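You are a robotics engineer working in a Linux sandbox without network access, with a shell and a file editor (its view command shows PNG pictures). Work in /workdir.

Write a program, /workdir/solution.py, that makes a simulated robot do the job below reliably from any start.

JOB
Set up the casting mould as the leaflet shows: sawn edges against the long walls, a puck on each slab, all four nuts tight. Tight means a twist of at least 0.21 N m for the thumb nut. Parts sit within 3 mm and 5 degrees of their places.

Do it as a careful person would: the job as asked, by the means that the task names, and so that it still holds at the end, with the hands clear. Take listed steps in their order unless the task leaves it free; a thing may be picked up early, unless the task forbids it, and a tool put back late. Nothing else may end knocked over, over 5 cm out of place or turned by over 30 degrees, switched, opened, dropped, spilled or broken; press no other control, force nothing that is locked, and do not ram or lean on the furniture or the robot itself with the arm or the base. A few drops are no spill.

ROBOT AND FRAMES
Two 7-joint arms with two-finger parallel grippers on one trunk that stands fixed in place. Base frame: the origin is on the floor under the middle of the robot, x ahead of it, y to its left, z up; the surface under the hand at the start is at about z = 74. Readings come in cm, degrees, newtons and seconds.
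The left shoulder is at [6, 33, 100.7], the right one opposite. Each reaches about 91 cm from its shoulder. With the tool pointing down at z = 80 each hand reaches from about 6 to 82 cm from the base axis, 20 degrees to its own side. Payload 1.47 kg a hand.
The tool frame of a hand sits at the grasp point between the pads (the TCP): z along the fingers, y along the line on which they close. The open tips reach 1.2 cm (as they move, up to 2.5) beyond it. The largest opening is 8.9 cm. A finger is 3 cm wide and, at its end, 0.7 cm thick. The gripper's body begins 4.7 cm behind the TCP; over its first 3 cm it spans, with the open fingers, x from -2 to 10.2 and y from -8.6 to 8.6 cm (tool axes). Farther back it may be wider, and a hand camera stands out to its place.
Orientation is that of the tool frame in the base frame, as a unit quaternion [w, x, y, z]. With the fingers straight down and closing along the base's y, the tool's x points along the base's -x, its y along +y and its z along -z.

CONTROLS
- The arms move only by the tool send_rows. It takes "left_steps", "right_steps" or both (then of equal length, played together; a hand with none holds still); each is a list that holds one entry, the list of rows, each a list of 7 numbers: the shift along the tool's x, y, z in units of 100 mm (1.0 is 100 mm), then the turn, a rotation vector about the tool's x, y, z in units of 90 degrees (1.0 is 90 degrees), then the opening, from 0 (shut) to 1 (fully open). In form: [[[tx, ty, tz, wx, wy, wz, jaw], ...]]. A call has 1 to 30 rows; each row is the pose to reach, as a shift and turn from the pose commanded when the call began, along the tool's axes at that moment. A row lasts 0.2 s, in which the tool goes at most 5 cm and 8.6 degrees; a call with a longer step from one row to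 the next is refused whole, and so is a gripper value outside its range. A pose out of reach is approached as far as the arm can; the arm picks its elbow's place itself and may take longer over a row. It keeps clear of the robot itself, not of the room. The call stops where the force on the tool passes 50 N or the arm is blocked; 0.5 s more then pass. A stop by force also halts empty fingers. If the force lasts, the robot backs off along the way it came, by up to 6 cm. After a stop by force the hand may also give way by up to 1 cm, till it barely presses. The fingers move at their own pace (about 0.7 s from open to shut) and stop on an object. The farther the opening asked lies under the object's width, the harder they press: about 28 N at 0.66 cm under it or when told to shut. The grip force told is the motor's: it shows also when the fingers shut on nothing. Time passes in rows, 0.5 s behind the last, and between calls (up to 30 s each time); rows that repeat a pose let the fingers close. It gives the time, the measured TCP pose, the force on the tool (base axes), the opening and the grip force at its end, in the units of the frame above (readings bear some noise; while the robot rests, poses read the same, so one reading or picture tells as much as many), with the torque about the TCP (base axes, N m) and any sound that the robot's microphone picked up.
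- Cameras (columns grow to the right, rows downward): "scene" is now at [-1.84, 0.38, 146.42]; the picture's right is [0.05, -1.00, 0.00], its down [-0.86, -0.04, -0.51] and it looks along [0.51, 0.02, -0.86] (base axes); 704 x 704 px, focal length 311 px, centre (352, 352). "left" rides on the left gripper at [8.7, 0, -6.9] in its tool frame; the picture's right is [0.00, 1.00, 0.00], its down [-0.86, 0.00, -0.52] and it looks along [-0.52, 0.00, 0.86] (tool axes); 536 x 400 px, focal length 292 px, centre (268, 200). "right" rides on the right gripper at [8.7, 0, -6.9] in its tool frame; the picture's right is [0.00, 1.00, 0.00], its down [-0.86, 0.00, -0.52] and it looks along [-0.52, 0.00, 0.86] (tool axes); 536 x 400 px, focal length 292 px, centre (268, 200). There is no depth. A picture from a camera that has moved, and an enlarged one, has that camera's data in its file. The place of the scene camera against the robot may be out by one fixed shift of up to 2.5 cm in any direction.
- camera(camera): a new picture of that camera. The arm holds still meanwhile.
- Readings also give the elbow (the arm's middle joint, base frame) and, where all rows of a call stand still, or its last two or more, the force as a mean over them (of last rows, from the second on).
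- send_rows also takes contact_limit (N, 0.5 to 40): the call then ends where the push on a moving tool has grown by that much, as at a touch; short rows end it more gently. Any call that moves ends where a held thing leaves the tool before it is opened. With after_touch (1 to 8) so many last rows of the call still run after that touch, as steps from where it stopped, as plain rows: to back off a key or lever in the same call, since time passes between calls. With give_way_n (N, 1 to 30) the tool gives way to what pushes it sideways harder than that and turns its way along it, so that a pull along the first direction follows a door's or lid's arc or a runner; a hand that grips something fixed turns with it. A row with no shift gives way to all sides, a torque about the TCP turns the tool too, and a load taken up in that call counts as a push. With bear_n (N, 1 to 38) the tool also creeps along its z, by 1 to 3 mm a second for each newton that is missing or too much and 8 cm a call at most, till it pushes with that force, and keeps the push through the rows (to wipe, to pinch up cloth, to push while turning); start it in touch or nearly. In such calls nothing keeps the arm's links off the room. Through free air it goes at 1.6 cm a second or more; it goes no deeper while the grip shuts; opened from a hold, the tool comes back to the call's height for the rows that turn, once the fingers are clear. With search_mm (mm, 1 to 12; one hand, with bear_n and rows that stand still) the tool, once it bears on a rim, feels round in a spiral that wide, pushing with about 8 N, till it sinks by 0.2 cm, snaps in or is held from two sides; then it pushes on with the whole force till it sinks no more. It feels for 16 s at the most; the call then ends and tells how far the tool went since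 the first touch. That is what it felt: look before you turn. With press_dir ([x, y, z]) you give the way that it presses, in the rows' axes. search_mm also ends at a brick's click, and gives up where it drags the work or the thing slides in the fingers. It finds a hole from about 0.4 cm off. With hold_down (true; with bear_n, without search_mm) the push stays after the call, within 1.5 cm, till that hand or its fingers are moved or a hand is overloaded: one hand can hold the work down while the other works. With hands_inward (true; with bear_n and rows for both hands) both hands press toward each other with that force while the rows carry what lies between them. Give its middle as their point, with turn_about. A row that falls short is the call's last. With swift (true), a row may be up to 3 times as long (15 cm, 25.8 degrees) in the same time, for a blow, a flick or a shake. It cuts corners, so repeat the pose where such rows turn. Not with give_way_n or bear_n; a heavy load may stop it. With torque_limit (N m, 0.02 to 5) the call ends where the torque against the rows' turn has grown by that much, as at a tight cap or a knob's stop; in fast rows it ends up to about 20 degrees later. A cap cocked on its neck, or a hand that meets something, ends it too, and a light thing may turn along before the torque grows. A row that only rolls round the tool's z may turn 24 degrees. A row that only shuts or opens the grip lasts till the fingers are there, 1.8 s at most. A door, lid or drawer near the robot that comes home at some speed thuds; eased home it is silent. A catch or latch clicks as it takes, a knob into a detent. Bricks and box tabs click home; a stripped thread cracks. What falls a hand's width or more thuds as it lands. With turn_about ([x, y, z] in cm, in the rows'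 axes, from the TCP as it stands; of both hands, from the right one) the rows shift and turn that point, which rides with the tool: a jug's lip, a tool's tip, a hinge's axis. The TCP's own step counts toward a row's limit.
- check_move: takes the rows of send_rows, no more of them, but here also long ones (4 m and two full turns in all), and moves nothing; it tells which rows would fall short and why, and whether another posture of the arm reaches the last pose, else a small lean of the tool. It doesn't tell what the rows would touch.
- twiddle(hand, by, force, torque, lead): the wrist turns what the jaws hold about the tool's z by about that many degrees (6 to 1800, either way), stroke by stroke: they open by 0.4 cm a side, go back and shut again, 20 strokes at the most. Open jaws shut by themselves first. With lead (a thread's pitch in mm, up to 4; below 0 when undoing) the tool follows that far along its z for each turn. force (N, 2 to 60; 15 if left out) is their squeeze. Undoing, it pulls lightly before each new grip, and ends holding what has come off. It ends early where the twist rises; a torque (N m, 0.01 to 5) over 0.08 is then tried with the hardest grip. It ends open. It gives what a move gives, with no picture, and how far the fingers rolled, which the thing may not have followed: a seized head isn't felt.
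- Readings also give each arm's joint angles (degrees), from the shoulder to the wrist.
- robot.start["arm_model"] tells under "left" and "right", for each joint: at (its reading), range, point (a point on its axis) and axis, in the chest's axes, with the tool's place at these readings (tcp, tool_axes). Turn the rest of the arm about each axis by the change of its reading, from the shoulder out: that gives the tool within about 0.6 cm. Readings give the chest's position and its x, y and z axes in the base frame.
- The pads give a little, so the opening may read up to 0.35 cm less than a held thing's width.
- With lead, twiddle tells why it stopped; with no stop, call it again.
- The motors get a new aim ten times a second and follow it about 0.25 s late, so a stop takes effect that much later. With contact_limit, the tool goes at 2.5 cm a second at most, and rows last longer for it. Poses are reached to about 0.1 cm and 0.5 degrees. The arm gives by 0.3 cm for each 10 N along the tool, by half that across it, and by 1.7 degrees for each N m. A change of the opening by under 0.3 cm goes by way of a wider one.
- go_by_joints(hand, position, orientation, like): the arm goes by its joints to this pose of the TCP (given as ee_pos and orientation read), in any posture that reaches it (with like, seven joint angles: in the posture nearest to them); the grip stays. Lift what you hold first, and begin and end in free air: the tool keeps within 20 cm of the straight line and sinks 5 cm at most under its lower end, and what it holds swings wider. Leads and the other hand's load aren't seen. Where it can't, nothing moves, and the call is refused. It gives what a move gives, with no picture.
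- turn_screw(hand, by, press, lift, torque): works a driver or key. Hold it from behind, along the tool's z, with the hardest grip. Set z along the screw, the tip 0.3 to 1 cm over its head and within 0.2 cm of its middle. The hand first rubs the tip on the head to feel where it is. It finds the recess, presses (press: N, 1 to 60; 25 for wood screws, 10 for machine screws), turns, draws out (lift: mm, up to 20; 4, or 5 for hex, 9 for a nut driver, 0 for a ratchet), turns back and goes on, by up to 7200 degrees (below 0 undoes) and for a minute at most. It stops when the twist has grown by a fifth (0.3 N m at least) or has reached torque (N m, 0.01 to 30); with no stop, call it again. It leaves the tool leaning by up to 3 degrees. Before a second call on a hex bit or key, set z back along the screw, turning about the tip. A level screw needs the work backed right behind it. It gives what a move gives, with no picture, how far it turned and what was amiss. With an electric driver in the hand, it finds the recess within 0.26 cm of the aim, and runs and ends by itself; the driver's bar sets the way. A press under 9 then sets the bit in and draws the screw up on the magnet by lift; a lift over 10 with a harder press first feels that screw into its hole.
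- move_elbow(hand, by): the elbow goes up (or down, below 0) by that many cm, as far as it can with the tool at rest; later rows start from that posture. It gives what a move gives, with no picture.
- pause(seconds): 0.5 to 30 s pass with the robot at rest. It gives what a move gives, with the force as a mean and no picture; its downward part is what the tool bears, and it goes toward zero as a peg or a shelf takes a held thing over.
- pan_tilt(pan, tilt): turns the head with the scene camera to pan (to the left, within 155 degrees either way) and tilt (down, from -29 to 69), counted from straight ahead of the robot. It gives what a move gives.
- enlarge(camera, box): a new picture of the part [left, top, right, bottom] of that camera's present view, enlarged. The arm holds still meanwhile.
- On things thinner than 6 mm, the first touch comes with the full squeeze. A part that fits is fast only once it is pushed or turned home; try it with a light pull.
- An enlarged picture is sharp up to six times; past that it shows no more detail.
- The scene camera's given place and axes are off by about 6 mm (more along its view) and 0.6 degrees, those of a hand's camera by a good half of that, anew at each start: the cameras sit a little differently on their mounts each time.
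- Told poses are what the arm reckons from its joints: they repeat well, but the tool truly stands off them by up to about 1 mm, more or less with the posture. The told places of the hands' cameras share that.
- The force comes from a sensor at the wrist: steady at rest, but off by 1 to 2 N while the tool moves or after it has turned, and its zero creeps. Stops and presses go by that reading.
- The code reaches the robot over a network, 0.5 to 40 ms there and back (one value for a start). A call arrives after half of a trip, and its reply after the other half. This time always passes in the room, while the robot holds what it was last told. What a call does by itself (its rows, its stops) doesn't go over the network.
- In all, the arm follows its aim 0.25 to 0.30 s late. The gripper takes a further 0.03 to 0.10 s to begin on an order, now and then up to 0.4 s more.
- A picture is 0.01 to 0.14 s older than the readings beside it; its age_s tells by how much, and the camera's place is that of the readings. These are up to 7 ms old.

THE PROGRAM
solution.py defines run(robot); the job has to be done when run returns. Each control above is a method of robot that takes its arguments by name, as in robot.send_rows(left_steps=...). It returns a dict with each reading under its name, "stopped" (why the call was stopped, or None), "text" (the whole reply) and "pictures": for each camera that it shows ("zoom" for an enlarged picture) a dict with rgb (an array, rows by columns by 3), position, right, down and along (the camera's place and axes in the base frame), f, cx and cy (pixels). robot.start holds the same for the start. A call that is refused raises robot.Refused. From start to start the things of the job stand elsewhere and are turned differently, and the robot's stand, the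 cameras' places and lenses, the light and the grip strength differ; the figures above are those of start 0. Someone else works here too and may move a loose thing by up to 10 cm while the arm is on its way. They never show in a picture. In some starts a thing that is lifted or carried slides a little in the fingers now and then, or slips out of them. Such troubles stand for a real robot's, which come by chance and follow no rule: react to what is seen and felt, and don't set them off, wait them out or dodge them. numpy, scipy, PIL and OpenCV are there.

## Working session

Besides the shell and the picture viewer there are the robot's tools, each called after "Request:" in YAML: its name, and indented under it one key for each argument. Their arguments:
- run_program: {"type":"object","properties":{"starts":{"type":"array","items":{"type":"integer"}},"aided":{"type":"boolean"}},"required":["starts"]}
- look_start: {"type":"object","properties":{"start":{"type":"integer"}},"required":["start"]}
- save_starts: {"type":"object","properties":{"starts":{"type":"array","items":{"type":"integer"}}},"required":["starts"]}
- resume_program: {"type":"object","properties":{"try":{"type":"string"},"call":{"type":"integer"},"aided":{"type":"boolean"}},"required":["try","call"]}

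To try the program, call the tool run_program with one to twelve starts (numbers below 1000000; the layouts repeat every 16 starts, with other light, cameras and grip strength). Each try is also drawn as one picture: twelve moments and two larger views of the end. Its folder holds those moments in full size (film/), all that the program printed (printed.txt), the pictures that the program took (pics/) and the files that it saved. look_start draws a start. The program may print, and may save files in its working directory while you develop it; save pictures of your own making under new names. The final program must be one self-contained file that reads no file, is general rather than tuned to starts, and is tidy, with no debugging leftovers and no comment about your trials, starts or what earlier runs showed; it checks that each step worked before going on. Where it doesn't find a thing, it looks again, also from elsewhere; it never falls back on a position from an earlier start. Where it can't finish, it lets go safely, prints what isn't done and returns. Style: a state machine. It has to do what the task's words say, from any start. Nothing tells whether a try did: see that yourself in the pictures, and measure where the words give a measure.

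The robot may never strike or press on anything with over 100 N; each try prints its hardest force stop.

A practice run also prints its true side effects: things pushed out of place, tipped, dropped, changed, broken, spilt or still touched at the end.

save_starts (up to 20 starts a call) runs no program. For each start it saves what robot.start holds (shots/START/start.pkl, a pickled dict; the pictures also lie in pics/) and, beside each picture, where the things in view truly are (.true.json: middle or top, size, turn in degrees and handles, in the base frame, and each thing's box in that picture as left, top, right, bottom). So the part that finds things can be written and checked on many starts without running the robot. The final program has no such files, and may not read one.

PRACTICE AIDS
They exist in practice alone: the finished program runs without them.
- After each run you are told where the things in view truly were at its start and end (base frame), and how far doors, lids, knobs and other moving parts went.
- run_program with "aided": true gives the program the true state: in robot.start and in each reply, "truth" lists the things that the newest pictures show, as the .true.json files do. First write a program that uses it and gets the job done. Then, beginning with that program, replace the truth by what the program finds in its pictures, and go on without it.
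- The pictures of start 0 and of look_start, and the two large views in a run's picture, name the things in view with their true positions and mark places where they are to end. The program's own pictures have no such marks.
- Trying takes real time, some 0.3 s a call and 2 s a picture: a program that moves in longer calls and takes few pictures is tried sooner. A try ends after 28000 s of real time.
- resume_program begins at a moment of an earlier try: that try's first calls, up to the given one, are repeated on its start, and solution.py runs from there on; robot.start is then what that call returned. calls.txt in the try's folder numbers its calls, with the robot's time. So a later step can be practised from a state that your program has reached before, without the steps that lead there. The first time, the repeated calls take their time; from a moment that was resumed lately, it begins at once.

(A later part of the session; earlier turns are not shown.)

View /workdir/all.png

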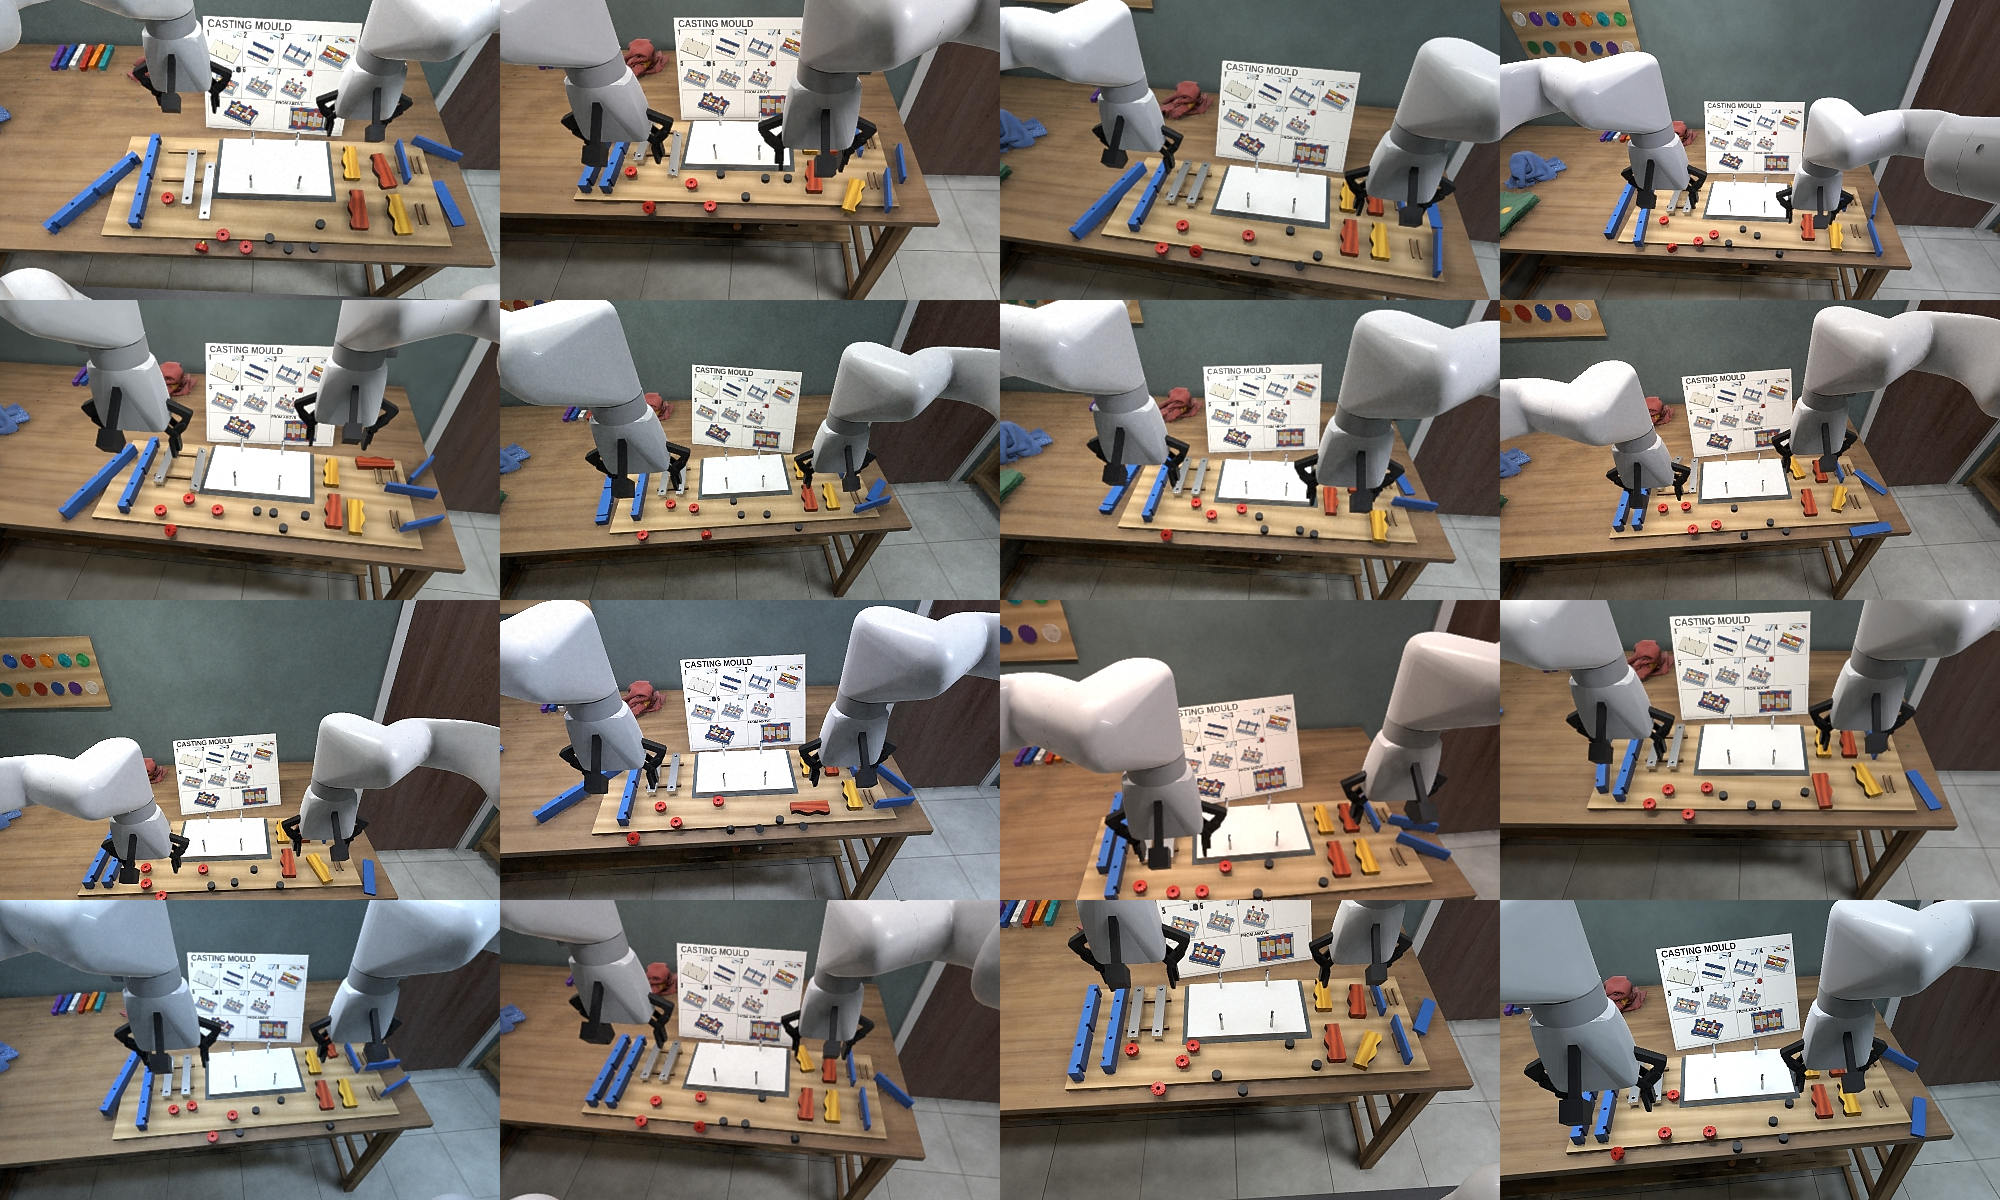

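```bash
cd /workdir; ls -R runs/002_start0; cat runs/002_start0/calls.txt; head -c 2500 runs/002_start0/printed.txt; python3 - <<'E'
import json
for i in range(16):
    print('---',i)
    S={}
    for c in ['scene','left','right']:
        for t in json.load(open(f'/workdir/shots/{i}/pics/000_{c}.true.json'))['things']:
            t.pop('box',None); S[(t['name'],str(t.get('centre')))]=t
    for k in sorted(S):
        t=S[k]; print(' '.join(str(v) for kk,v in t.items() if kk!='size' or i<1))
E
```

```text
runs/002_start0:
calls.txt
film
film.png
pics
printed.txt
solution.py

runs/002_start0/film:
00_0s.png
01_0s.png
02_0s.png
03_5s.png
04_5s.png
05_5s.png
06_5s.png
07_5s.png
08_5s.png
09_5s.png
10_5s.png
11_5s.png

runs/002_start0/pics:
000_left.json
000_left.png
000_right.json
000_right.png
000_scene.json
000_scene.png
004_scene.json
004_scene.png
005_zoom.json
005_zoom.png
006_zoom.json
006_zoom.png
007_zoom.json
007_zoom.png
008_zoom.json
008_zoom.png
009_zoom.json
009_zoom.png
010_zoom.json
010_zoom.png
011_zoom.json
011_zoom.png
012_zoom.json
012_zoom.png
1 1.9 s go_by_joints
2 3.4 s go_by_joints
3 4.5 s pan_tilt
4 4.5 s camera
5 4.6 s enlarge
6 4.6 s enlarge
7 4.7 s enlarge
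8 4.7 s enlarge
9 4.8 s enlarge
10 4.8 s enlarge
11 4.9 s enlarge
12 5.0 s enlarge
time_s: 3.4
left_ee_pos: [30.02, 47.97, 110.0]
left_orientation: [0.001, 0.0, 1.0, 0.0]
left_wrist_force: [0.1, -0.1, -0.1]
left_torque: [0.02, 0.01, 0.0]
left_finger_gap: 8.88
left_grip_force: 0.1
left_joint angles: [53.3, -67.0, -38.8, 123.4, -38.6, 112.5, -161.2]
left_elbow: [-6.49, 55.28, 115.91]
right_ee_pos: [29.99, -48.01, 109.98]
right_orientation: [0.002, -0.002, 1.0, 0.004]
right_wrist_force: [0.2, 0.2, 0.2]
right_torque: [-0.03, 0.04, 0.0]
right_finger_gap: 8.88
right_grip_force: 0.1
right_joint angles: [53.8, -67.6, -38.9, 123.3, -38.8, 112.8, -161.0]
right_elbow: [-6.4, -55.6, 115.6]
chest position: [0.01, -0.01, 100.71]
chest axes: [[1.0, -0.0003, -0.0001], [0.0003, 1.0, 0.0], [0.0001, 0.0, 1.0]]
head pan, tilt: [2.6, 59.0]
time_s: 4.5
left_ee_pos: [29.99, 48.01, 110.0]
left_orientation: [0.001, 0.0, 1.0, 0.0]
left_wrist_force: [0.1, 0.1, 0.0]
left_torque: [-0.02, 0.02, 0.0]
left_finger_gap: 8.88
left_grip_force: 0.0
left_joint angles: [53.3, -67.0, -38.8, 123.4, -38.6, 112.5, -161.2]
left_elbow: [-6.49, 55.28, 115.91]
right_ee_pos: [29.99, -48.01, 109.96]
right_orientation: [-0.001, -0.002, 1.0, 0.002]
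right_wrist_force: [0.3, -0.1, -0.1]
right_torque: [0.01, 0.04, 0.01]
right_finger_gap: 8.88
right_grip_force: 0.1
right_joint angles: [53.9, -67.3, -38.9, 123.2, -38.8, 112.9, -161.0]
right_elbow: [-6.31, -55.5, 115.82]
chest position: [0.01, -0.0, 100.71]
chest axes: [[1.0, 0.0, 0.0], [0.0, 1.0, 0.0], [0.0, 0.0, 1.0]]
head pan, tilt: [0.0, 54.9] dict_keys([])
taken dict_keys(['stopped', 'text', 'taken', 'truth', 'pictures'])
{'position': array([ -1.21,   0.  , 147.05]), 'right': array([ 4.e-04, -1.e+00,  0.e+00]), 'down': array([-8.182e-01, -3.000e-04, -5.749e-01]), 'along': array([ 5.749e-01,  2.000e-04, -8.182e-01]), 'f': 1217.2, 'cx': 242.5, 'cy': 760.7, 'age_s': 0.122, 'rgb': (704, 704, 3)}
{'position': array([ -1.21,   0.  , 147.05]), 'right': array([ 4.e-04, -1.e+00,  0.e+00]), 'down': array([-8.182e-01, -3.000e-04, -5.749e-01]), 'along': array([ 5.749e-01,  2.000e-04, -8.182e-01]), 'f': 2434.3, 'cx': 485.0, 'cy': 1423.6, 'age_s': 0.095, 'rgb': (704, 704, 3)}
{'position': array([ -1.21,   0.  , 147.05]), 'right': array([ 4.e-04, -1.e+00,  0.e+00]), 'down': array([-8.182e-01, -3.000e-04, -5.749e-01]), 'along': array([ 5.749e-01,  2.000e-04, -8.182e-01]), 'f': 2434.3, 'cx': -179.9, 'cy': 1423.6, 'age_s': 0.122, 'rgb': (704, 704, 3)}
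{'position': array([ -1.21,   0.  , 147.05]), 'right': array([ 4.e-04, -1.e+00,  0.e+00]), 'down': array([--- 0
clamp bar [42.9, 14.9, 76.0] [2.6, 18.0, 1.2] -89.0 0 [75.4, 76.6]
clamp bar [46.6, 20.0, 77.0] [2.6, 18.0, 1.2] 92.0 0 [76.4, 77.6]
hold-down puck [27.1, -6.6, 74.8] [2.4, 2.4, 1.6] 43.0 0 [74.0, 75.6]
hold-down puck [27.7, -12.9, 74.8] [2.4, 2.4, 1.6] -134.0 0 [74.0, 75.6]
hold-down puck [29.1, -1.9, 76.2] [2.4, 2.4, 1.6] -152.0 0 [75.4, 77.0]
hold-down puck [33.4, -14.6, 76.2] [2.4, 2.4, 1.6] 94.0 0 [75.4, 77.0]
long mould wall [41.1, 44.8, 76.7] [29.0, 2.4, 3.4] 142.0 6 [74.0, 79.4]
long mould wall [45.5, 31.8, 77.1] [29.0, 2.4, 3.4] -180.0 0 [75.4, 78.8]
red live-edge slab [38.0, -24.2, 76.3] [11.2, 4.4, 1.8] 0.0 0 [75.4, 77.2]
red live-edge slab [50.6, -32.7, 76.3] [11.2, 4.4, 1.8] 12.0 0 [75.4, 77.2]
short mould wall [41.9, -49.3, 74.5] [1.0, 13.6, 3.4] 99.0 90 [74.0, 75.0]
short mould wall [53.5, -38.8, 77.1] [1.0, 13.6, 3.4] -90.0 0 [75.4, 78.8]
short mould wall [58.9, -49.7, 76.6] [1.0, 13.6, 3.4] 159.0 9 [74.0, 79.2]
thumb nut [39.3, 24.9, 76.5] [3.2, 3.0, 2.2] 174.0 0 [75.4, 77.6]
yellow live-edge slab [36.9, -34.3, 76.3] [11.2, 4.4, 1.8] 6.0 0 [75.4, 77.2]
yellow live-edge slab [53.0, -24.2, 76.3] [11.2, 4.4, 1.8] 0.0 0 [75.4, 77.2]
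--- 1
clamp bar [71.0, 25.7, 76.5] -85.0 24 [75.4, 77.6]
clamp bar [76.0, 35.5, 77.0] -90.0 0 [76.4, 77.6]
hold-down puck [55.3, 4.1, 76.2] -73.0 0 [75.4, 77.0]
hold-down puck [62.0, -1.1, 76.2] -7.0 0 [75.4, 77.0]
hold-down puck [62.2, -7.3, 76.2] -118.0 0 [75.4, 77.0]
hold-down puck [63.2, 11.5, 76.2] -86.0 0 [75.4, 77.0]
long mould wall [70.5, 41.8, 77.1] -180.0 0 [75.4, 78.8]
long mould wall [70.5, 47.5, 77.1] -180.0 0 [75.4, 78.8]
red live-edge slab [63.0, -14.2, 76.3] 0.0 0 [75.4, 77.2]
red live-edge slab [78.0, -21.7, 76.3] 0.0 0 [75.4, 77.2]
short mould wall [58.1, -33.6, 77.1] 80.0 0 [75.4, 78.8]
short mould wall [69.6, -40.3, 75.7] -98.0 0 [74.0, 77.4]
short mould wall [78.5, -28.8, 77.1] -90.0 0 [75.4, 78.8]
thumb nut [62.8, 36.6, 76.5] -68.0 0 [75.4, 77.6]
yellow live-edge slab [56.3, -24.6, 76.3] 162.0 0 [75.4, 77.2]
yellow live-edge slab [78.0, -14.2, 76.3] 0.0 0 [75.4, 77.2]
--- 2
clamp bar [71.0, 29.5, 77.0] -90.0 0 [76.4, 77.6]
clamp bar [71.0, 35.5, 77.0] -90.0 0 [76.4, 77.6]
hold-down puck [47.8, -2.4, 75.3] 11.0 45 [73.8, 76.9]
hold-down puck [47.8, 8.7, 74.8] -52.0 0 [74.0, 75.6]
hold-down puck [50.8, -6.5, 76.2] 178.0 0 [75.4, 77.0]
hold-down puck [57.6, 0.9, 76.2] -127.0 0 [75.4, 77.0]
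long mould wall [60.9, 52.6, 76.7] -16.0 11 [74.0, 79.4]
long mould wall [65.5, 41.8, 77.1] -180.0 0 [75.4, 78.8]
red live-edge slab [58.0, -14.2, 76.3] 0.0 0 [75.4, 77.2]
red live-edge slab [73.0, -21.7, 76.3] 0.0 0 [75.4, 77.2]
short mould wall [56.2, -35.5, 77.1] -101.0 0 [75.4, 78.8]
short mould wall [73.5, -28.8, 77.1] -90.0 0 [75.4, 78.8]
short mould wall [73.6, -38.3, 74.5] -88.0 90 [74.0, 75.0]
thumb nut [46.9, 32.6, 75.1] -80.0 0 [74.0, 76.2]
yellow live-edge slab [58.0, -21.7, 76.3] 0.0 0 [75.4, 77.2]
yellow live-edge slab [73.0, -14.2, 76.3] 0.0 0 [75.4, 77.2]
--- 3
clamp bar [76.0, 29.5, 77.0] -90.0 0 [76.4, 77.6]
clamp bar [76.0, 35.5, 77.0] -90.0 0 [76.4, 77.6]
hold-down puck [51.7, -4.5, 75.2] 77.0 90 [73.5, 76.8]
hold-down puck [54.4, 12.3, 76.2] -150.0 0 [75.4, 77.0]
hold-down puck [58.2, 3.0, 76.2] -162.0 0 [75.4, 77.0]
hold-down puck [60.8, 8.1, 76.2] 47.0 0 [75.4, 77.0]
long mould wall [66.2, 44.6, 77.1] 11.0 0 [75.4, 78.8]
long mould wall [70.2, 55.4, 75.7] 5.0 0 [74.0, 77.4]
red live-edge slab [63.0, -14.2, 76.3] 0.0 0 [75.4, 77.2]
red live-edge slab [78.0, -21.7, 76.3] 0.0 0 [75.4, 77.2]
short mould wall [58.7, -36.0, 77.1] -91.0 0 [75.4, 78.8]
short mould wall [75.6, -40.9, 75.7] -111.0 0 [74.0, 77.4]
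short mould wall [78.5, -28.8, 77.1] -90.0 0 [75.4, 78.8]
thumb nut [62.8, 36.5, 76.5] 97.0 0 [75.4, 77.6]
yellow live-edge slab [59.1, -23.7, 76.3] 176.0 0 [75.4, 77.2]
yellow live-edge slab [81.9, -12.9, 76.3] -167.0 0 [75.4, 77.2]
--- 4
clamp bar [69.5, 25.4, 76.5] -85.0 28 [75.4, 77.7]
clamp bar [71.0, 35.5, 77.0] -90.0 0 [76.4, 77.6]
hold-down puck [50.6, -1.3, 76.2] 42.0 0 [75.4, 77.0]
hold-down puck [55.4, 1.6, 76.2] -152.0 0 [75.4, 77.0]
hold-down puck [55.5, -6.9, 76.2] -56.0 0 [75.4, 77.0]
hold-down puck [55.5, 6.1, 76.2] -8.0 0 [75.4, 77.0]
long mould wall [61.7, 52.5, 76.8] -21.0 10 [74.0, 79.6]
long mould wall [65.5, 41.8, 77.1] -180.0 0 [75.4, 78.8]
red live-edge slab [58.0, -14.2, 76.3] 0.0 0 [75.4, 77.2]
red live-edge slab [78.9, -27.8, 76.3] -83.0 0 [75.4, 77.2]
short mould wall [56.0, -37.1, 77.0] 27.0 13 [74.0, 80.0]
short mould wall [67.4, -36.2, 77.1] 174.0 0 [75.4, 78.8]
short mould wall [78.1, -41.8, 75.7] -129.0 0 [74.0, 77.4]
thumb nut [52.1, 31.8, 76.5] -60.0 0 [75.4, 77.6]
yellow live-edge slab [56.6, -20.4, 76.3] 179.0 0 [75.4, 77.2]
yellow live-edge slab [73.0, -14.2, 76.3] 0.0 0 [75.4, 77.2]
--- 5
clamp bar [71.0, 19.5, 77.0] -90.0 0 [76.4, 77.6]
clamp bar [71.0, 25.5, 77.0] -90.0 0 [76.4, 77.6]
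hold-down puck [47.0, -19.1, 74.8] -28.0 0 [74.0, 75.6]
hold-down puck [51.9, -9.4, 76.2] -90.0 0 [75.4, 77.0]
hold-down puck [52.4, -1.0, 76.2] -146.0 0 [75.4, 77.0]
hold-down puck [58.3, 1.3, 76.2] -59.0 0 [75.4, 77.0]
long mould wall [67.5, 33.0, 77.1] 2.0 0 [75.4, 78.8]
long mould wall [67.6, 45.1, 75.2] -175.0 90 [74.0, 76.4]
red live-edge slab [58.0, -24.2, 76.3] 0.0 0 [75.4, 77.2]
red live-edge slab [76.5, -32.4, 76.3] -8.0 0 [75.4, 77.2]
short mould wall [52.8, -44.7, 77.1] -164.0 0 [75.4, 78.8]
short mould wall [60.3, -49.5, 75.4] 90.0 97 [74.0, 76.8]
short mould wall [73.5, -38.8, 77.1] -90.0 0 [75.4, 78.8]
thumb nut [47.1, 29.7, 75.1] 110.0 0 [74.0, 76.2]
yellow live-edge slab [58.0, -31.7, 76.3] 0.0 0 [75.4, 77.2]
yellow live-edge slab [73.0, -24.2, 76.3] 0.0 0 [75.4, 77.2]
--- 6
clamp bar [76.0, 24.5, 77.0] -90.0 0 [76.4, 77.6]
clamp bar [76.0, 30.5, 77.0] -90.0 0 [76.4, 77.6]
hold-down puck [54.3, -12.3, 76.2] -101.0 0 [75.4, 77.0]
hold-down puck [55.0, 1.9, 76.2] -151.0 0 [75.4, 77.0]
hold-down puck [55.5, -8.3, 76.2] 89.0 0 [75.4, 77.0]
hold-down puck [59.9, 3.7, 76.2] -41.0 0 [75.4, 77.0]
long mould wall [70.5, 36.8, 77.1] 180.0 0 [75.4, 78.8]
long mould wall [73.8, 50.3, 75.2] 175.0 90 [74.0, 76.4]
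red live-edge slab [67.9, -18.6, 76.3] 178.0 0 [75.4, 77.2]
red live-edge slab [78.0, -26.7, 76.3] 0.0 0 [75.4, 77.2]
short mould wall [67.9, -44.0, 76.7] -180.0 9 [74.0, 79.4]
short mould wall [78.5, -33.8, 77.1] -90.0 0 [75.4, 78.8]
short mould wall [81.2, -44.4, 74.5] 106.0 90 [74.0, 75.0]
thumb nut [52.1, 30.0, 75.3] 92.0 50 [73.4, 77.2]
yellow live-edge slab [58.7, -31.5, 76.3] 175.0 0 [75.4, 77.2]
yellow live-edge slab [82.1, -18.2, 76.3] -179.0 0 [75.4, 77.2]
--- 7
clamp bar [74.5, 15.6, 76.0] -89.0 0 [75.4, 76.6]
clamp bar [75.7, 24.7, 77.0] -111.0 0 [76.4, 77.6]
hold-down puck [46.6, -1.7, 75.2] -88.0 90 [73.8, 76.6]
hold-down puck [47.6, -15.3, 74.8] -170.0 0 [74.0, 75.6]
hold-down puck [50.5, -10.4, 76.2] -136.0 0 [75.4, 77.0]
hold-down puck [57.2, 1.0, 76.2] 157.0 0 [75.4, 77.0]
long mould wall [65.5, 31.8, 77.1] -180.0 0 [75.4, 78.8]
long mould wall [65.5, 37.5, 77.1] -180.0 0 [75.4, 78.8]
red live-edge slab [58.0, -24.2, 76.3] 0.0 0 [75.4, 77.2]
red live-edge slab [73.0, -31.7, 76.3] 0.0 0 [75.4, 77.2]
short mould wall [46.6, -42.8, 74.5] 5.0 90 [74.0, 75.0]
short mould wall [66.9, -49.9, 75.3] -90.0 98 [74.0, 76.7]
short mould wall [73.5, -38.8, 77.1] -90.0 0 [75.4, 78.8]
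thumb nut [58.4, 24.7, 76.5] -61.0 0 [75.4, 77.6]
yellow live-edge slab [58.6, -35.6, 76.3] 159.0 0 [75.4, 77.2]
yellow live-edge slab [75.3, -22.7, 76.3] 14.0 0 [75.4, 77.2]
--- 8
clamp bar [76.0, 29.5, 77.0] -90.0 0 [76.4, 77.6]
clamp bar [76.0, 35.5, 77.0] -90.0 0 [76.4, 77.6]
hold-down puck [54.2, -10.9, 76.2] -7.0 0 [75.4, 77.0]
hold-down puck [55.0, 10.1, 76.2] -17.0 0 [75.4, 77.0]
hold-down puck [56.0, 3.0, 76.2] -75.0 0 [75.4, 77.0]
hold-down puck [60.7, -3.2, 76.2] -101.0 0 [75.4, 77.0]
long mould wall [70.5, 41.8, 77.1] -180.0 0 [75.4, 78.8]
long mould wall [70.5, 47.5, 77.1] -180.0 0 [75.4, 78.8]
red live-edge slab [63.0, -14.2, 76.3] 0.0 0 [75.4, 77.2]
red live-edge slab [78.0, -21.7, 76.3] 0.0 0 [75.4, 77.2]
short mould wall [57.8, -40.0, 74.5] -108.0 90 [74.0, 75.0]
short mould wall [78.5, -28.8, 77.1] -90.0 0 [75.4, 78.8]
short mould wall [79.1, -35.4, 77.1] 89.0 0 [75.4, 78.8]
thumb nut [62.2, 31.6, 76.5] 156.0 0 [75.4, 77.6]
yellow live-edge slab [60.3, -24.6, 76.3] -162.0 0 [75.4, 77.2]
yellow live-edge slab [78.0, -14.2, 76.3] 0.0 0 [75.4, 77.2]
--- 9
clamp bar [76.0, 19.5, 77.0] -90.0 0 [76.4, 77.6]
clamp bar [76.0, 25.5, 77.0] -90.0 0 [76.4, 77.6]
hold-down puck [52.8, -18.7, 75.3] 98.0 44 [73.8, 76.9]
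hold-down puck [52.8, -6.2, 75.4] 101.0 47 [73.8, 76.9]
hold-down puck [53.0, 2.0, 75.2] -85.0 90 [73.8, 76.6]
hold-down puck [54.8, -12.2, 76.2] -37.0 0 [75.4, 77.0]
long mould wall [70.4, 47.0, 76.6] -45.0 5 [74.0, 79.2]
long mould wall [70.5, 31.8, 77.1] -180.0 0 [75.4, 78.8]
red live-edge slab [58.4, -21.5, 76.3] 90.0 0 [75.4, 77.2]
red live-edge slab [78.0, -31.7, 76.3] 0.0 0 [75.4, 77.2]
short mould wall [58.6, -46.9, 77.0] -167.0 12 [74.0, 80.1]
short mould wall [70.0, -51.1, 75.7] -62.0 0 [74.0, 77.4]
short mould wall [78.5, -38.8, 77.1] -90.0 0 [75.4, 78.8]
thumb nut [51.9, 28.4, 75.3] 153.0 50 [73.1, 77.6]
yellow live-edge slab [63.1, -35.0, 76.3] 0.0 0 [75.4, 77.2]
yellow live-edge slab [78.0, -24.2, 76.3] 0.0 0 [75.4, 77.2]
--- 10
clamp bar [71.0, 14.5, 77.0] -90.0 0 [76.4, 77.6]
clamp bar [71.0, 20.5, 77.0] -90.0 0 [76.4, 77.6]
hold-down puck [46.9, -15.8, 74.8] -110.0 0 [74.0, 75.6]
hold-down puck [49.4, -7.4, 76.2] -173.0 0 [75.4, 77.0]
hold-down puck [51.1, -23.9, 76.2] 73.0 0 [75.4, 77.0]
hold-down puck [58.1, -11.4, 76.2] 76.0 0 [75.4, 77.0]
long mould wall [65.5, 26.8, 77.1] -180.0 0 [75.4, 78.8]
long mould wall [74.4, 30.7, 77.1] 1.0 0 [75.4, 78.8]
red live-edge slab [58.0, -29.2, 76.3] 0.0 0 [75.4, 77.2]
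red live-edge slab [73.0, -36.7, 76.3] 0.0 0 [75.4, 77.2]
short mould wall [59.5, -53.4, 76.7] 151.0 10 [74.0, 79.5]
short mould wall [68.2, -54.7, 76.6] -13.0 8 [74.0, 79.3]
short mould wall [73.5, -43.8, 77.1] -90.0 0 [75.4, 78.8]
thumb nut [54.0, 20.5, 76.5] -90.0 0 [75.4, 77.6]
yellow live-edge slab [58.0, -36.7, 76.3] 0.0 0 [75.4, 77.2]
yellow live-edge slab [73.0, -29.2, 76.3] 0.0 0 [75.4, 77.2]
--- 11
clamp bar [71.0, 24.5, 77.0] -90.0 0 [76.4, 77.6]
clamp bar [71.0, 30.5, 77.0] -90.0 0 [76.4, 77.6]
hold-down puck [49.6, 1.8, 76.2] -95.0 0 [75.4, 77.0]
hold-down puck [49.8, -4.7, 76.2] 69.0 0 [75.4, 77.0]
hold-down puck [52.7, 9.4, 76.2] 72.0 0 [75.4, 77.0]
hold-down puck [54.0, -12.5, 76.2] -90.0 0 [75.4, 77.0]
long mould wall [65.5, 36.8, 77.1] -180.0 0 [75.4, 78.8]
long mould wall [67.9, 45.3, 77.1] 13.0 0 [75.4, 78.8]
red live-edge slab [54.6, -17.6, 76.3] -175.0 0 [75.4, 77.2]
red live-edge slab [73.0, -26.7, 76.3] 0.0 0 [75.4, 77.2]
short mould wall [56.6, -45.5, 74.5] 96.0 90 [74.0, 75.0]
short mould wall [73.5, -33.8, 77.1] -90.0 0 [75.4, 78.8]
short mould wall [83.2, -37.5, 75.7] -5.0 0 [74.0, 77.4]
thumb nut [49.2, 28.3, 76.5] 107.0 0 [75.4, 77.6]
yellow live-edge slab [58.3, -29.4, 76.3] 18.0 0 [75.4, 77.2]
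yellow live-edge slab [73.0, -19.2, 76.3] 0.0 0 [75.4, 77.2]
--- 12
clamp bar [66.0, 14.5, 77.0] -90.0 0 [76.4, 77.6]
clamp bar [66.0, 20.5, 77.0] -90.0 0 [76.4, 77.6]
hold-down puck [41.7, -28.7, 75.2] 107.0 90 [73.5, 76.8]
hold-down puck [42.6, -1.5, 74.8] 8.0 0 [74.0, 75.6]
hold-down puck [49.2, -7.1, 76.2] -130.0 0 [75.4, 77.0]
hold-down puck [52.3, -15.5, 76.2] -92.0 0 [75.4, 77.0]
long mould wall [60.5, 26.8, 77.1] -180.0 0 [75.4, 78.8]
long mould wall [66.5, 35.0, 77.1] -14.0 0 [75.4, 78.8]
red live-edge slab [53.0, -29.2, 76.3] 0.0 0 [75.4, 77.2]
red live-edge slab [75.4, -37.2, 76.3] -168.0 0 [75.4, 77.2]
short mould wall [53.9, -53.8, 76.7] 29.0 10 [74.0, 79.4]
short mould wall [63.4, -53.2, 76.8] -168.0 10 [74.0, 79.6]
short mould wall [68.5, -43.8, 77.1] -90.0 0 [75.4, 78.8]
thumb nut [51.6, 17.9, 76.5] 89.0 0 [75.4, 77.6]
yellow live-edge slab [53.0, -36.7, 76.3] 0.0 0 [75.4, 77.2]
yellow live-edge slab [68.0, -29.2, 76.3] 0.0 0 [75.4, 77.2]
--- 13
clamp bar [66.0, 34.5, 77.0] -90.0 0 [76.4, 77.6]
clamp bar [66.0, 40.5, 77.0] -90.0 0 [76.4, 77.6]
hold-down puck [41.3, -6.6, 75.2] 100.0 90 [73.8, 76.6]
hold-down puck [44.2, 7.4, 76.2] -129.0 0 [75.4, 77.0]
hold-down puck [44.4, 13.6, 76.2] 104.0 0 [75.4, 77.0]
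hold-down puck [53.9, 3.5, 76.2] -90.0 0 [75.4, 77.0]
long mould wall [60.5, 46.8, 77.1] -180.0 0 [75.4, 78.8]
long mould wall [60.5, 52.5, 77.1] -180.0 0 [75.4, 78.8]
red live-edge slab [53.0, -9.2, 76.3] 0.0 0 [75.4, 77.2]
red live-edge slab [68.0, -16.7, 76.3] 0.0 0 [75.4, 77.2]
short mould wall [52.5, -26.0, 77.1] -90.0 0 [75.4, 78.8]
short mould wall [60.9, -35.7, 76.4] -47.0 9 [74.0, 78.9]
short mould wall [68.5, -23.8, 77.1] -90.0 0 [75.4, 78.8]
thumb nut [42.6, 36.7, 75.3] 8.0 18 [73.7, 76.9]
yellow live-edge slab [53.0, -16.7, 76.3] 0.0 0 [75.4, 77.2]
yellow live-edge slab [71.7, -8.5, 76.3] 18.0 0 [75.4, 77.2]
--- 14
clamp bar [66.0, 19.5, 77.0] -90.0 0 [76.4, 77.6]
clamp bar [66.0, 25.5, 77.0] -90.0 0 [76.4, 77.6]
hold-down puck [41.3, -1.1, 74.8] 141.0 0 [74.0, 75.6]
hold-down puck [45.1, 4.8, 76.2] 86.0 0 [75.4, 77.0]
hold-down puck [46.6, -19.1, 76.2] 9.0 0 [75.4, 77.0]
hold-down puck [53.4, -13.4, 76.2] 46.0 0 [75.4, 77.0]
long mould wall [60.5, 37.5, 77.1] 180.0 0 [75.4, 78.8]
long mould wall [62.2, 30.2, 77.1] -1.0 0 [75.4, 78.8]
red live-edge slab [53.0, -24.2, 76.3] 0.0 0 [75.4, 77.2]
red live-edge slab [66.9, -32.8, 76.3] -6.0 0 [75.4, 77.2]
short mould wall [52.5, -41.0, 77.1] -90.0 0 [75.4, 78.8]
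short mould wall [61.4, -50.4, 75.3] 90.0 98 [74.0, 76.6]
short mould wall [68.5, -38.8, 77.1] -90.0 0 [75.4, 78.8]
thumb nut [53.4, 25.4, 76.5] 76.0 0 [75.4, 77.6]
yellow live-edge slab [50.1, -32.3, 76.3] 152.0 0 [75.4, 77.2]
yellow live-edge slab [69.8, -24.0, 76.3] -3.0 0 [75.4, 77.2]
--- 15
clamp bar [76.0, 19.5, 77.0] -90.0 0 [76.4, 77.6]
clamp bar [76.0, 25.5, 77.0] -90.0 0 [76.4, 77.6]
hold-down puck [51.3, -1.0, 74.8] 66.0 0 [74.0, 75.6]
hold-down puck [52.8, -12.7, 74.8] -143.0 0 [74.0, 75.6]
hold-down puck [57.4, -10.7, 76.2] -124.0 0 [75.4, 77.0]
hold-down puck [63.1, -15.9, 76.2] 107.0 0 [75.4, 77.0]
long mould wall [70.5, 31.8, 77.1] -180.0 0 [75.4, 78.8]
long mould wall [70.5, 37.5, 77.1] -180.0 0 [75.4, 78.8]
red live-edge slab [63.0, -24.2, 76.3] 0.0 0 [75.4, 77.2]
red live-edge slab [78.0, -31.7, 76.3] 0.0 0 [75.4, 77.2]
short mould wall [56.3, -49.4, 74.5] 63.0 90 [74.0, 75.0]
short mould wall [78.5, -38.8, 77.1] -90.0 0 [75.4, 78.8]
short mould wall [78.5, -51.1, 76.4] 133.0 9 [74.0, 78.8]
thumb nut [52.3, 27.6, 75.3] 105.0 50 [73.1, 77.6]
yellow live-edge slab [63.0, -31.7, 76.3] 0.0 0 [75.4, 77.2]
yellow live-edge slab [78.0, -24.2, 76.3] 0.0 0 [75.4, 77.2]
```

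View /workdir/runs/002_start0/pics/005_zoom.png

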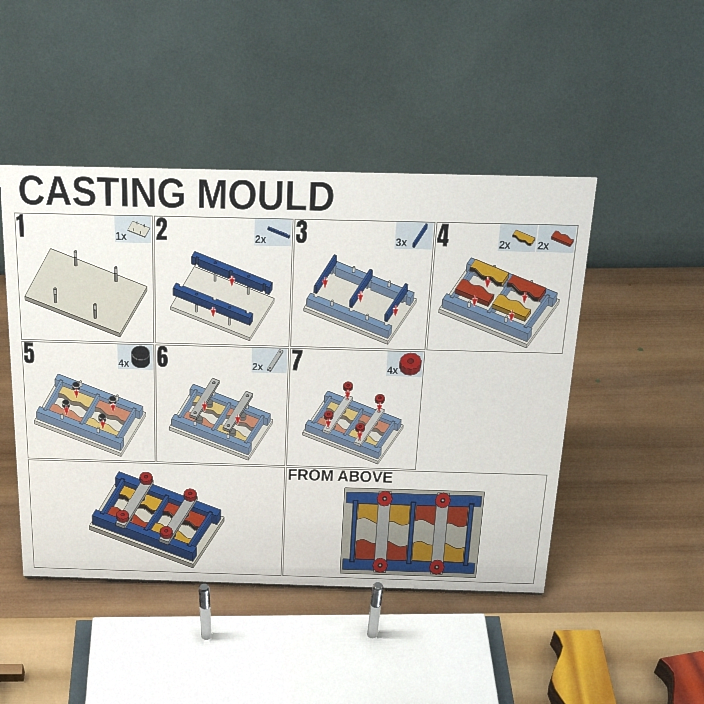

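View /workdir/runs/002_start0/film.png

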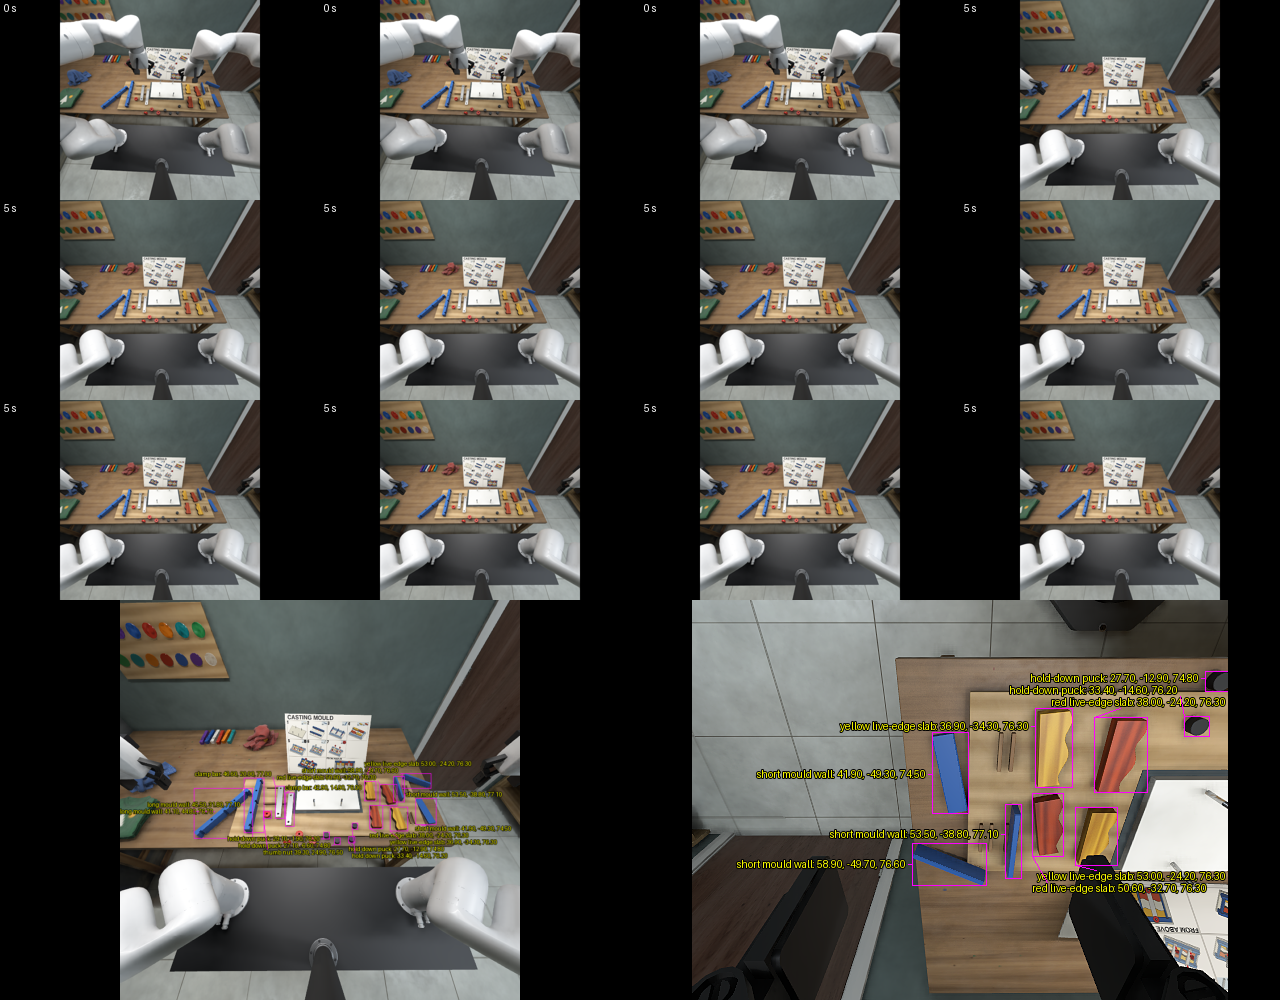

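```bash
cd /workdir; mkdir -p dev; cat > dev/mont.py <<'E'
import sys
from PIL import Image
out=sys.argv[1]; cols=int(sys.argv[2]); sc=float(sys.argv[3]); fs=sys.argv[4:]
ims=[Image.open(f).convert('RGB') for f in fs]
ims=[i.resize((int(i.width*sc),int(i.height*sc)),Image.LANCZOS) for i in ims]
w=max(i.width for i in ims);h=max(i.height for i in ims)
W=Image.new('RGB',(cols*w,((len(ims)+cols-1)//cols)*h))
for k,i in enumerate(ims): W.paste(i,((k%cols)*w,(k//cols)*h))
W.save(out)
E
python3 dev/mont.py m.png 2 1 runs/002_start0/pics/00[6789]_zoom.png; python3 dev/mont.py m2.png 3 0.95 runs/002_start0/pics/01[012]_zoom.png
```

```text
(no output)
```

View /workdir/m.png

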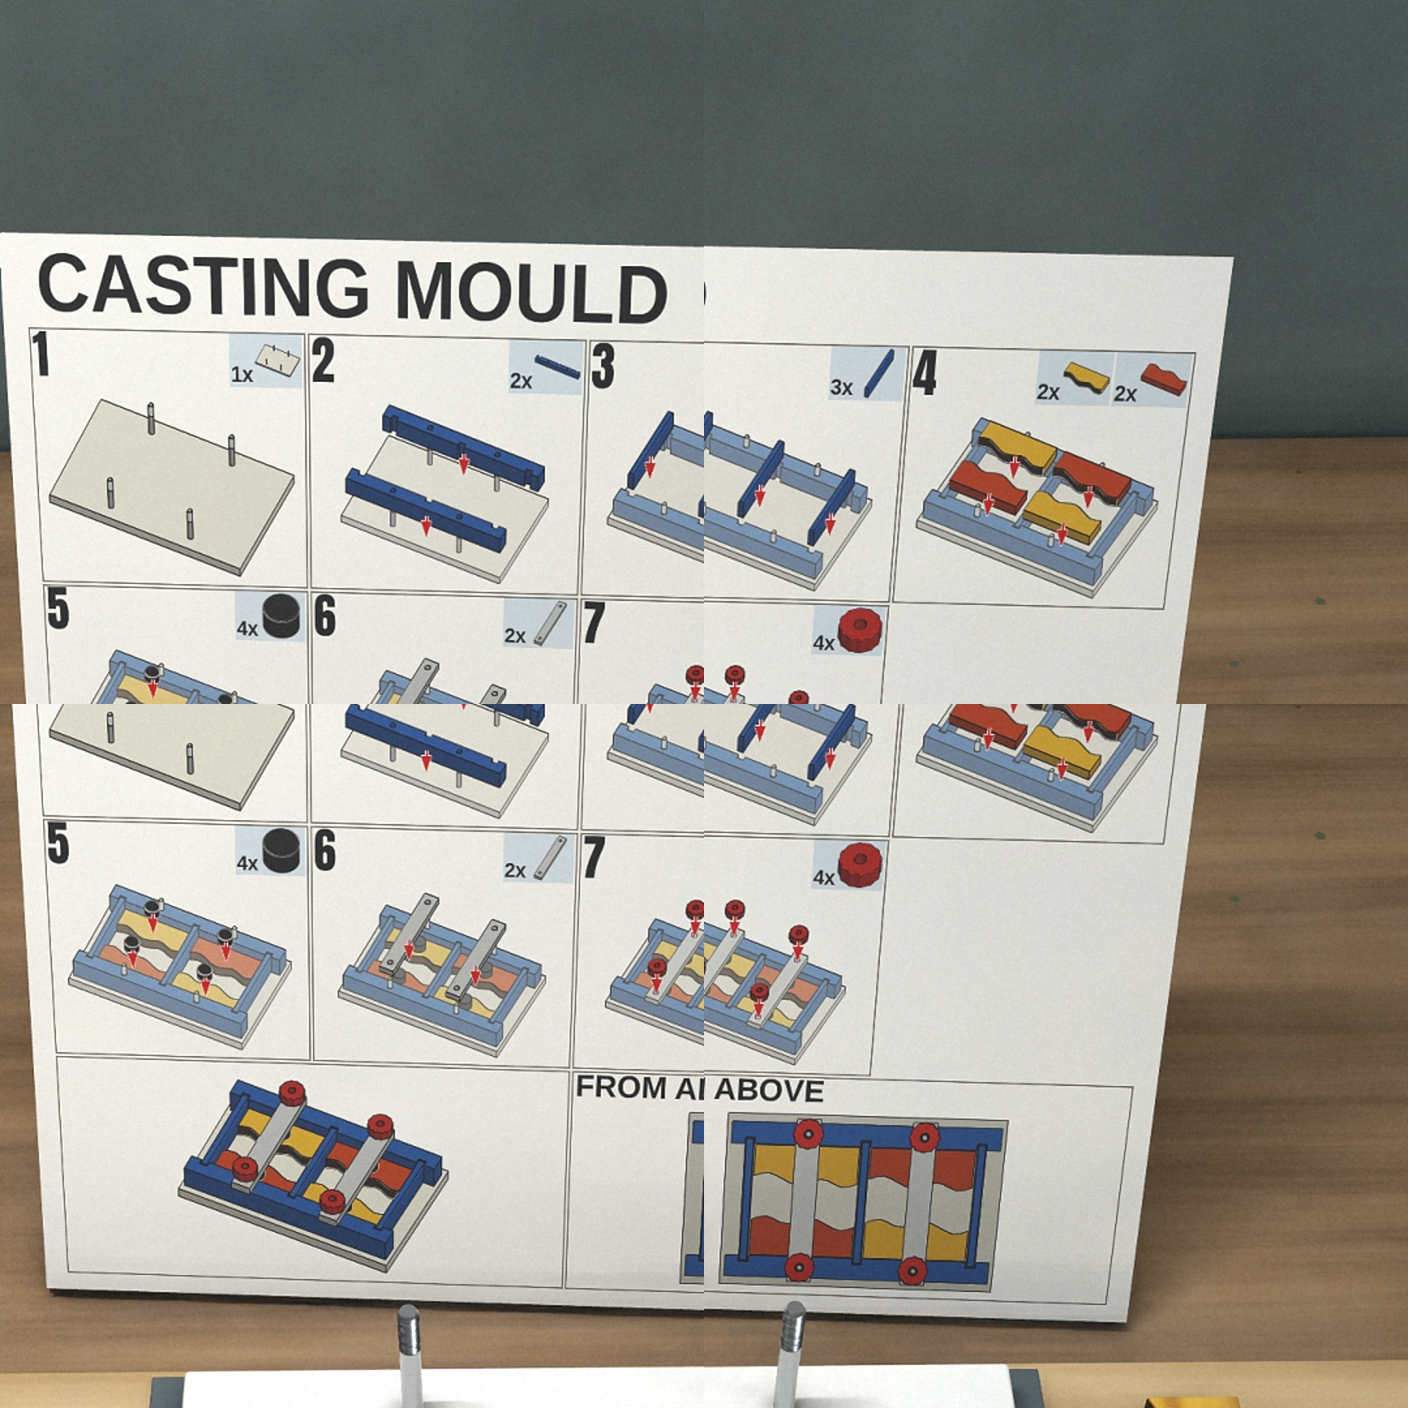

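View /workdir/m2.png

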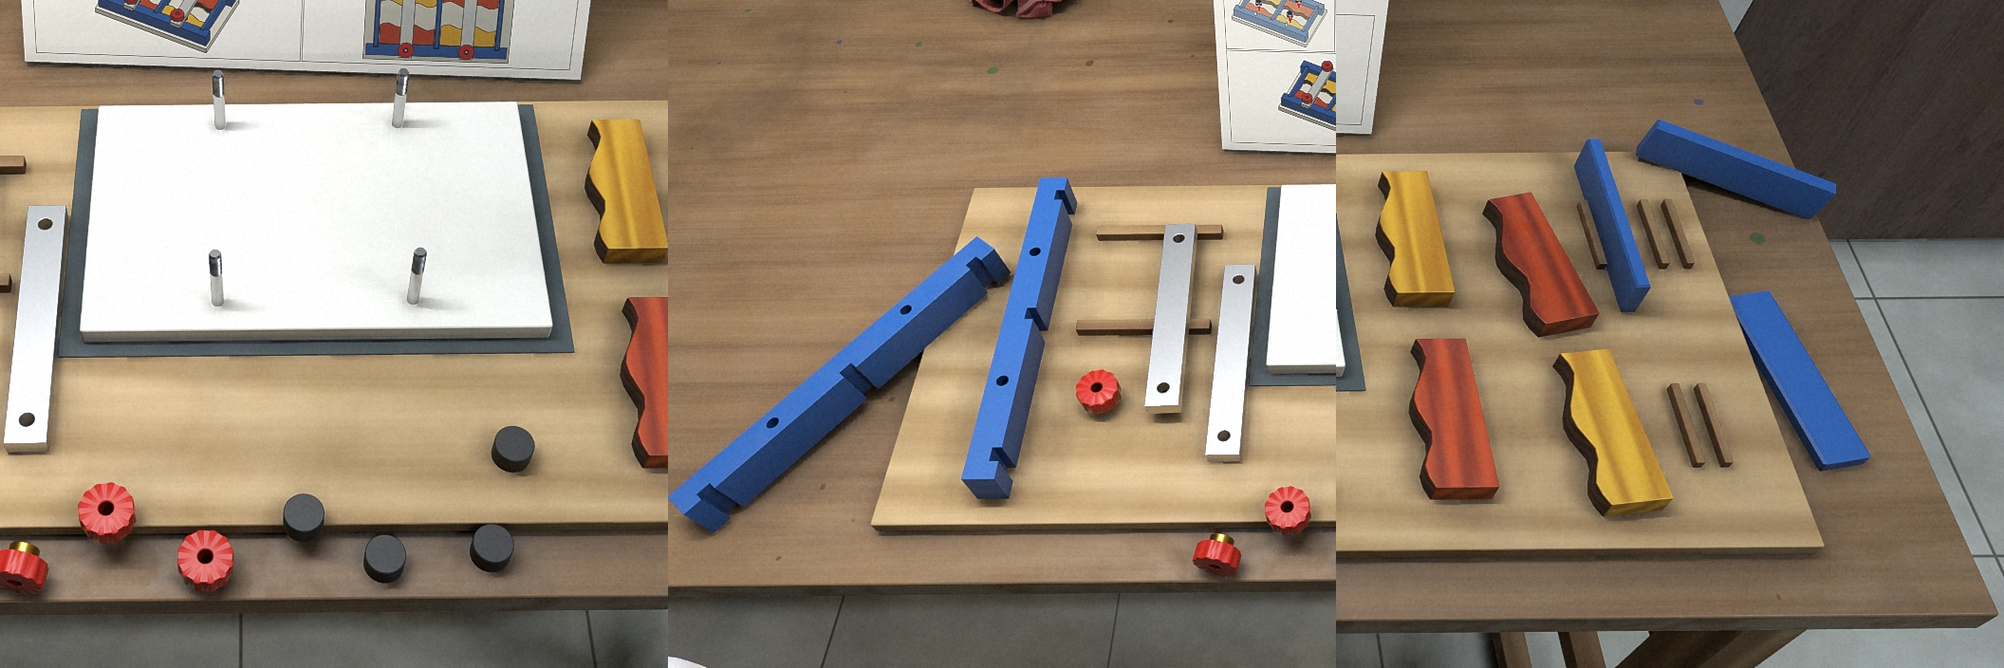

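```bash
cd /workdir; cat > dev/common.py <<'E'
import numpy as np, json, glob, os
from PIL import Image
def load(p):
    p=p.replace('.png','').replace('.json','')
    c=json.load(open(p+'.json'))
    for k in ('position','right','down','along'): c[k]=np.array(c[k],float)
    c['rgb']=np.array(Image.open(p+'.png').convert('RGB'))
    return c
def ray(c,u,v):
    d=c['along']+c['right']*(u-c['cx'])/c['f']+c['down']*(v-c['cy'])/c['f']
    return d/np.linalg.norm(d)
def onz(c,u,v,z):
    d=ray(c,u,v); return c['position']+d*(z-c['position'][2])/d[2]
def tri(obs):
    A=np.zeros((3,3));b=np.zeros(3)
    for c,u,v in obs:
        d=ray(c,u,v);M=np.eye(3)-np.outer(d,d);A+=M;b+=M@c['position']
    return np.linalg.solve(A,b)
def proj(c,P):
    q=np.asarray(P,float)-c['position']
    z=q@c['along']
    return np.stack([c['cx']+c['f']*(q@c['right'])/z,c['cy']+c['f']*(q@c['down'])/z],-1)
E
cd dev; python3 - <<'E'
from common import *
np.set_printoptions(precision=2,suppress=True)
L=load('../shots/0/pics/000_left');R=load('../shots/0/pics/000_right')
for l,r in [((158,121),(498,143)),((35,121),(358,145))]:
    print(tri([(L,*l),(R,*r)]))
for l,r in [((170,108),(465,129)),((65,109),(347,129)),((187,213),(428,240)),((100,213),(332,241))]:
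    print(tri([(L,*l),(R,*r)]))
E
cat > ../solution.py <<'E'
import numpy as np
def proj(c,P):
    q=np.asarray(P,float)-c['position']
    z=q@c['along']
    return np.stack([c['cx']+c['f']*(q@c['right'])/z,c['cy']+c['f']*(q@c['down'])/z],-1)
def run(robot):
    r=robot.go_by_joints(hand="left",position=[30,48,110],orientation=[0,0,1,0])
    r=robot.go_by_joints(hand="right",position=[30,-48,110],orientation=[0,0,1,0])
    r=robot.pan_tilt(pan=0,tilt=50)
    r=robot.camera(camera="scene")
    c=r["pictures"]["scene"]
    P=np.array([t["centre"] for t in r["truth"]])
    uv=proj(c,P); lo=uv.min(0)-30; hi=uv.max(0)+30
    w=(hi[0]-lo[0])/2
    for k in range(2):
        robot.enlarge(camera="scene",box=[int(lo[0]+k*w),int(lo[1]-25),int(lo[0]+k*w+w),int(hi[1]-10)])
E
```

```text
[43.72  3.53 81.85]
[43.84 -9.27 81.81]
[43.77  3.36 76.98]
[43.87 -9.13 76.84]
[58.37  3.36 77.43]
[58.53 -9.14 77.34]
```

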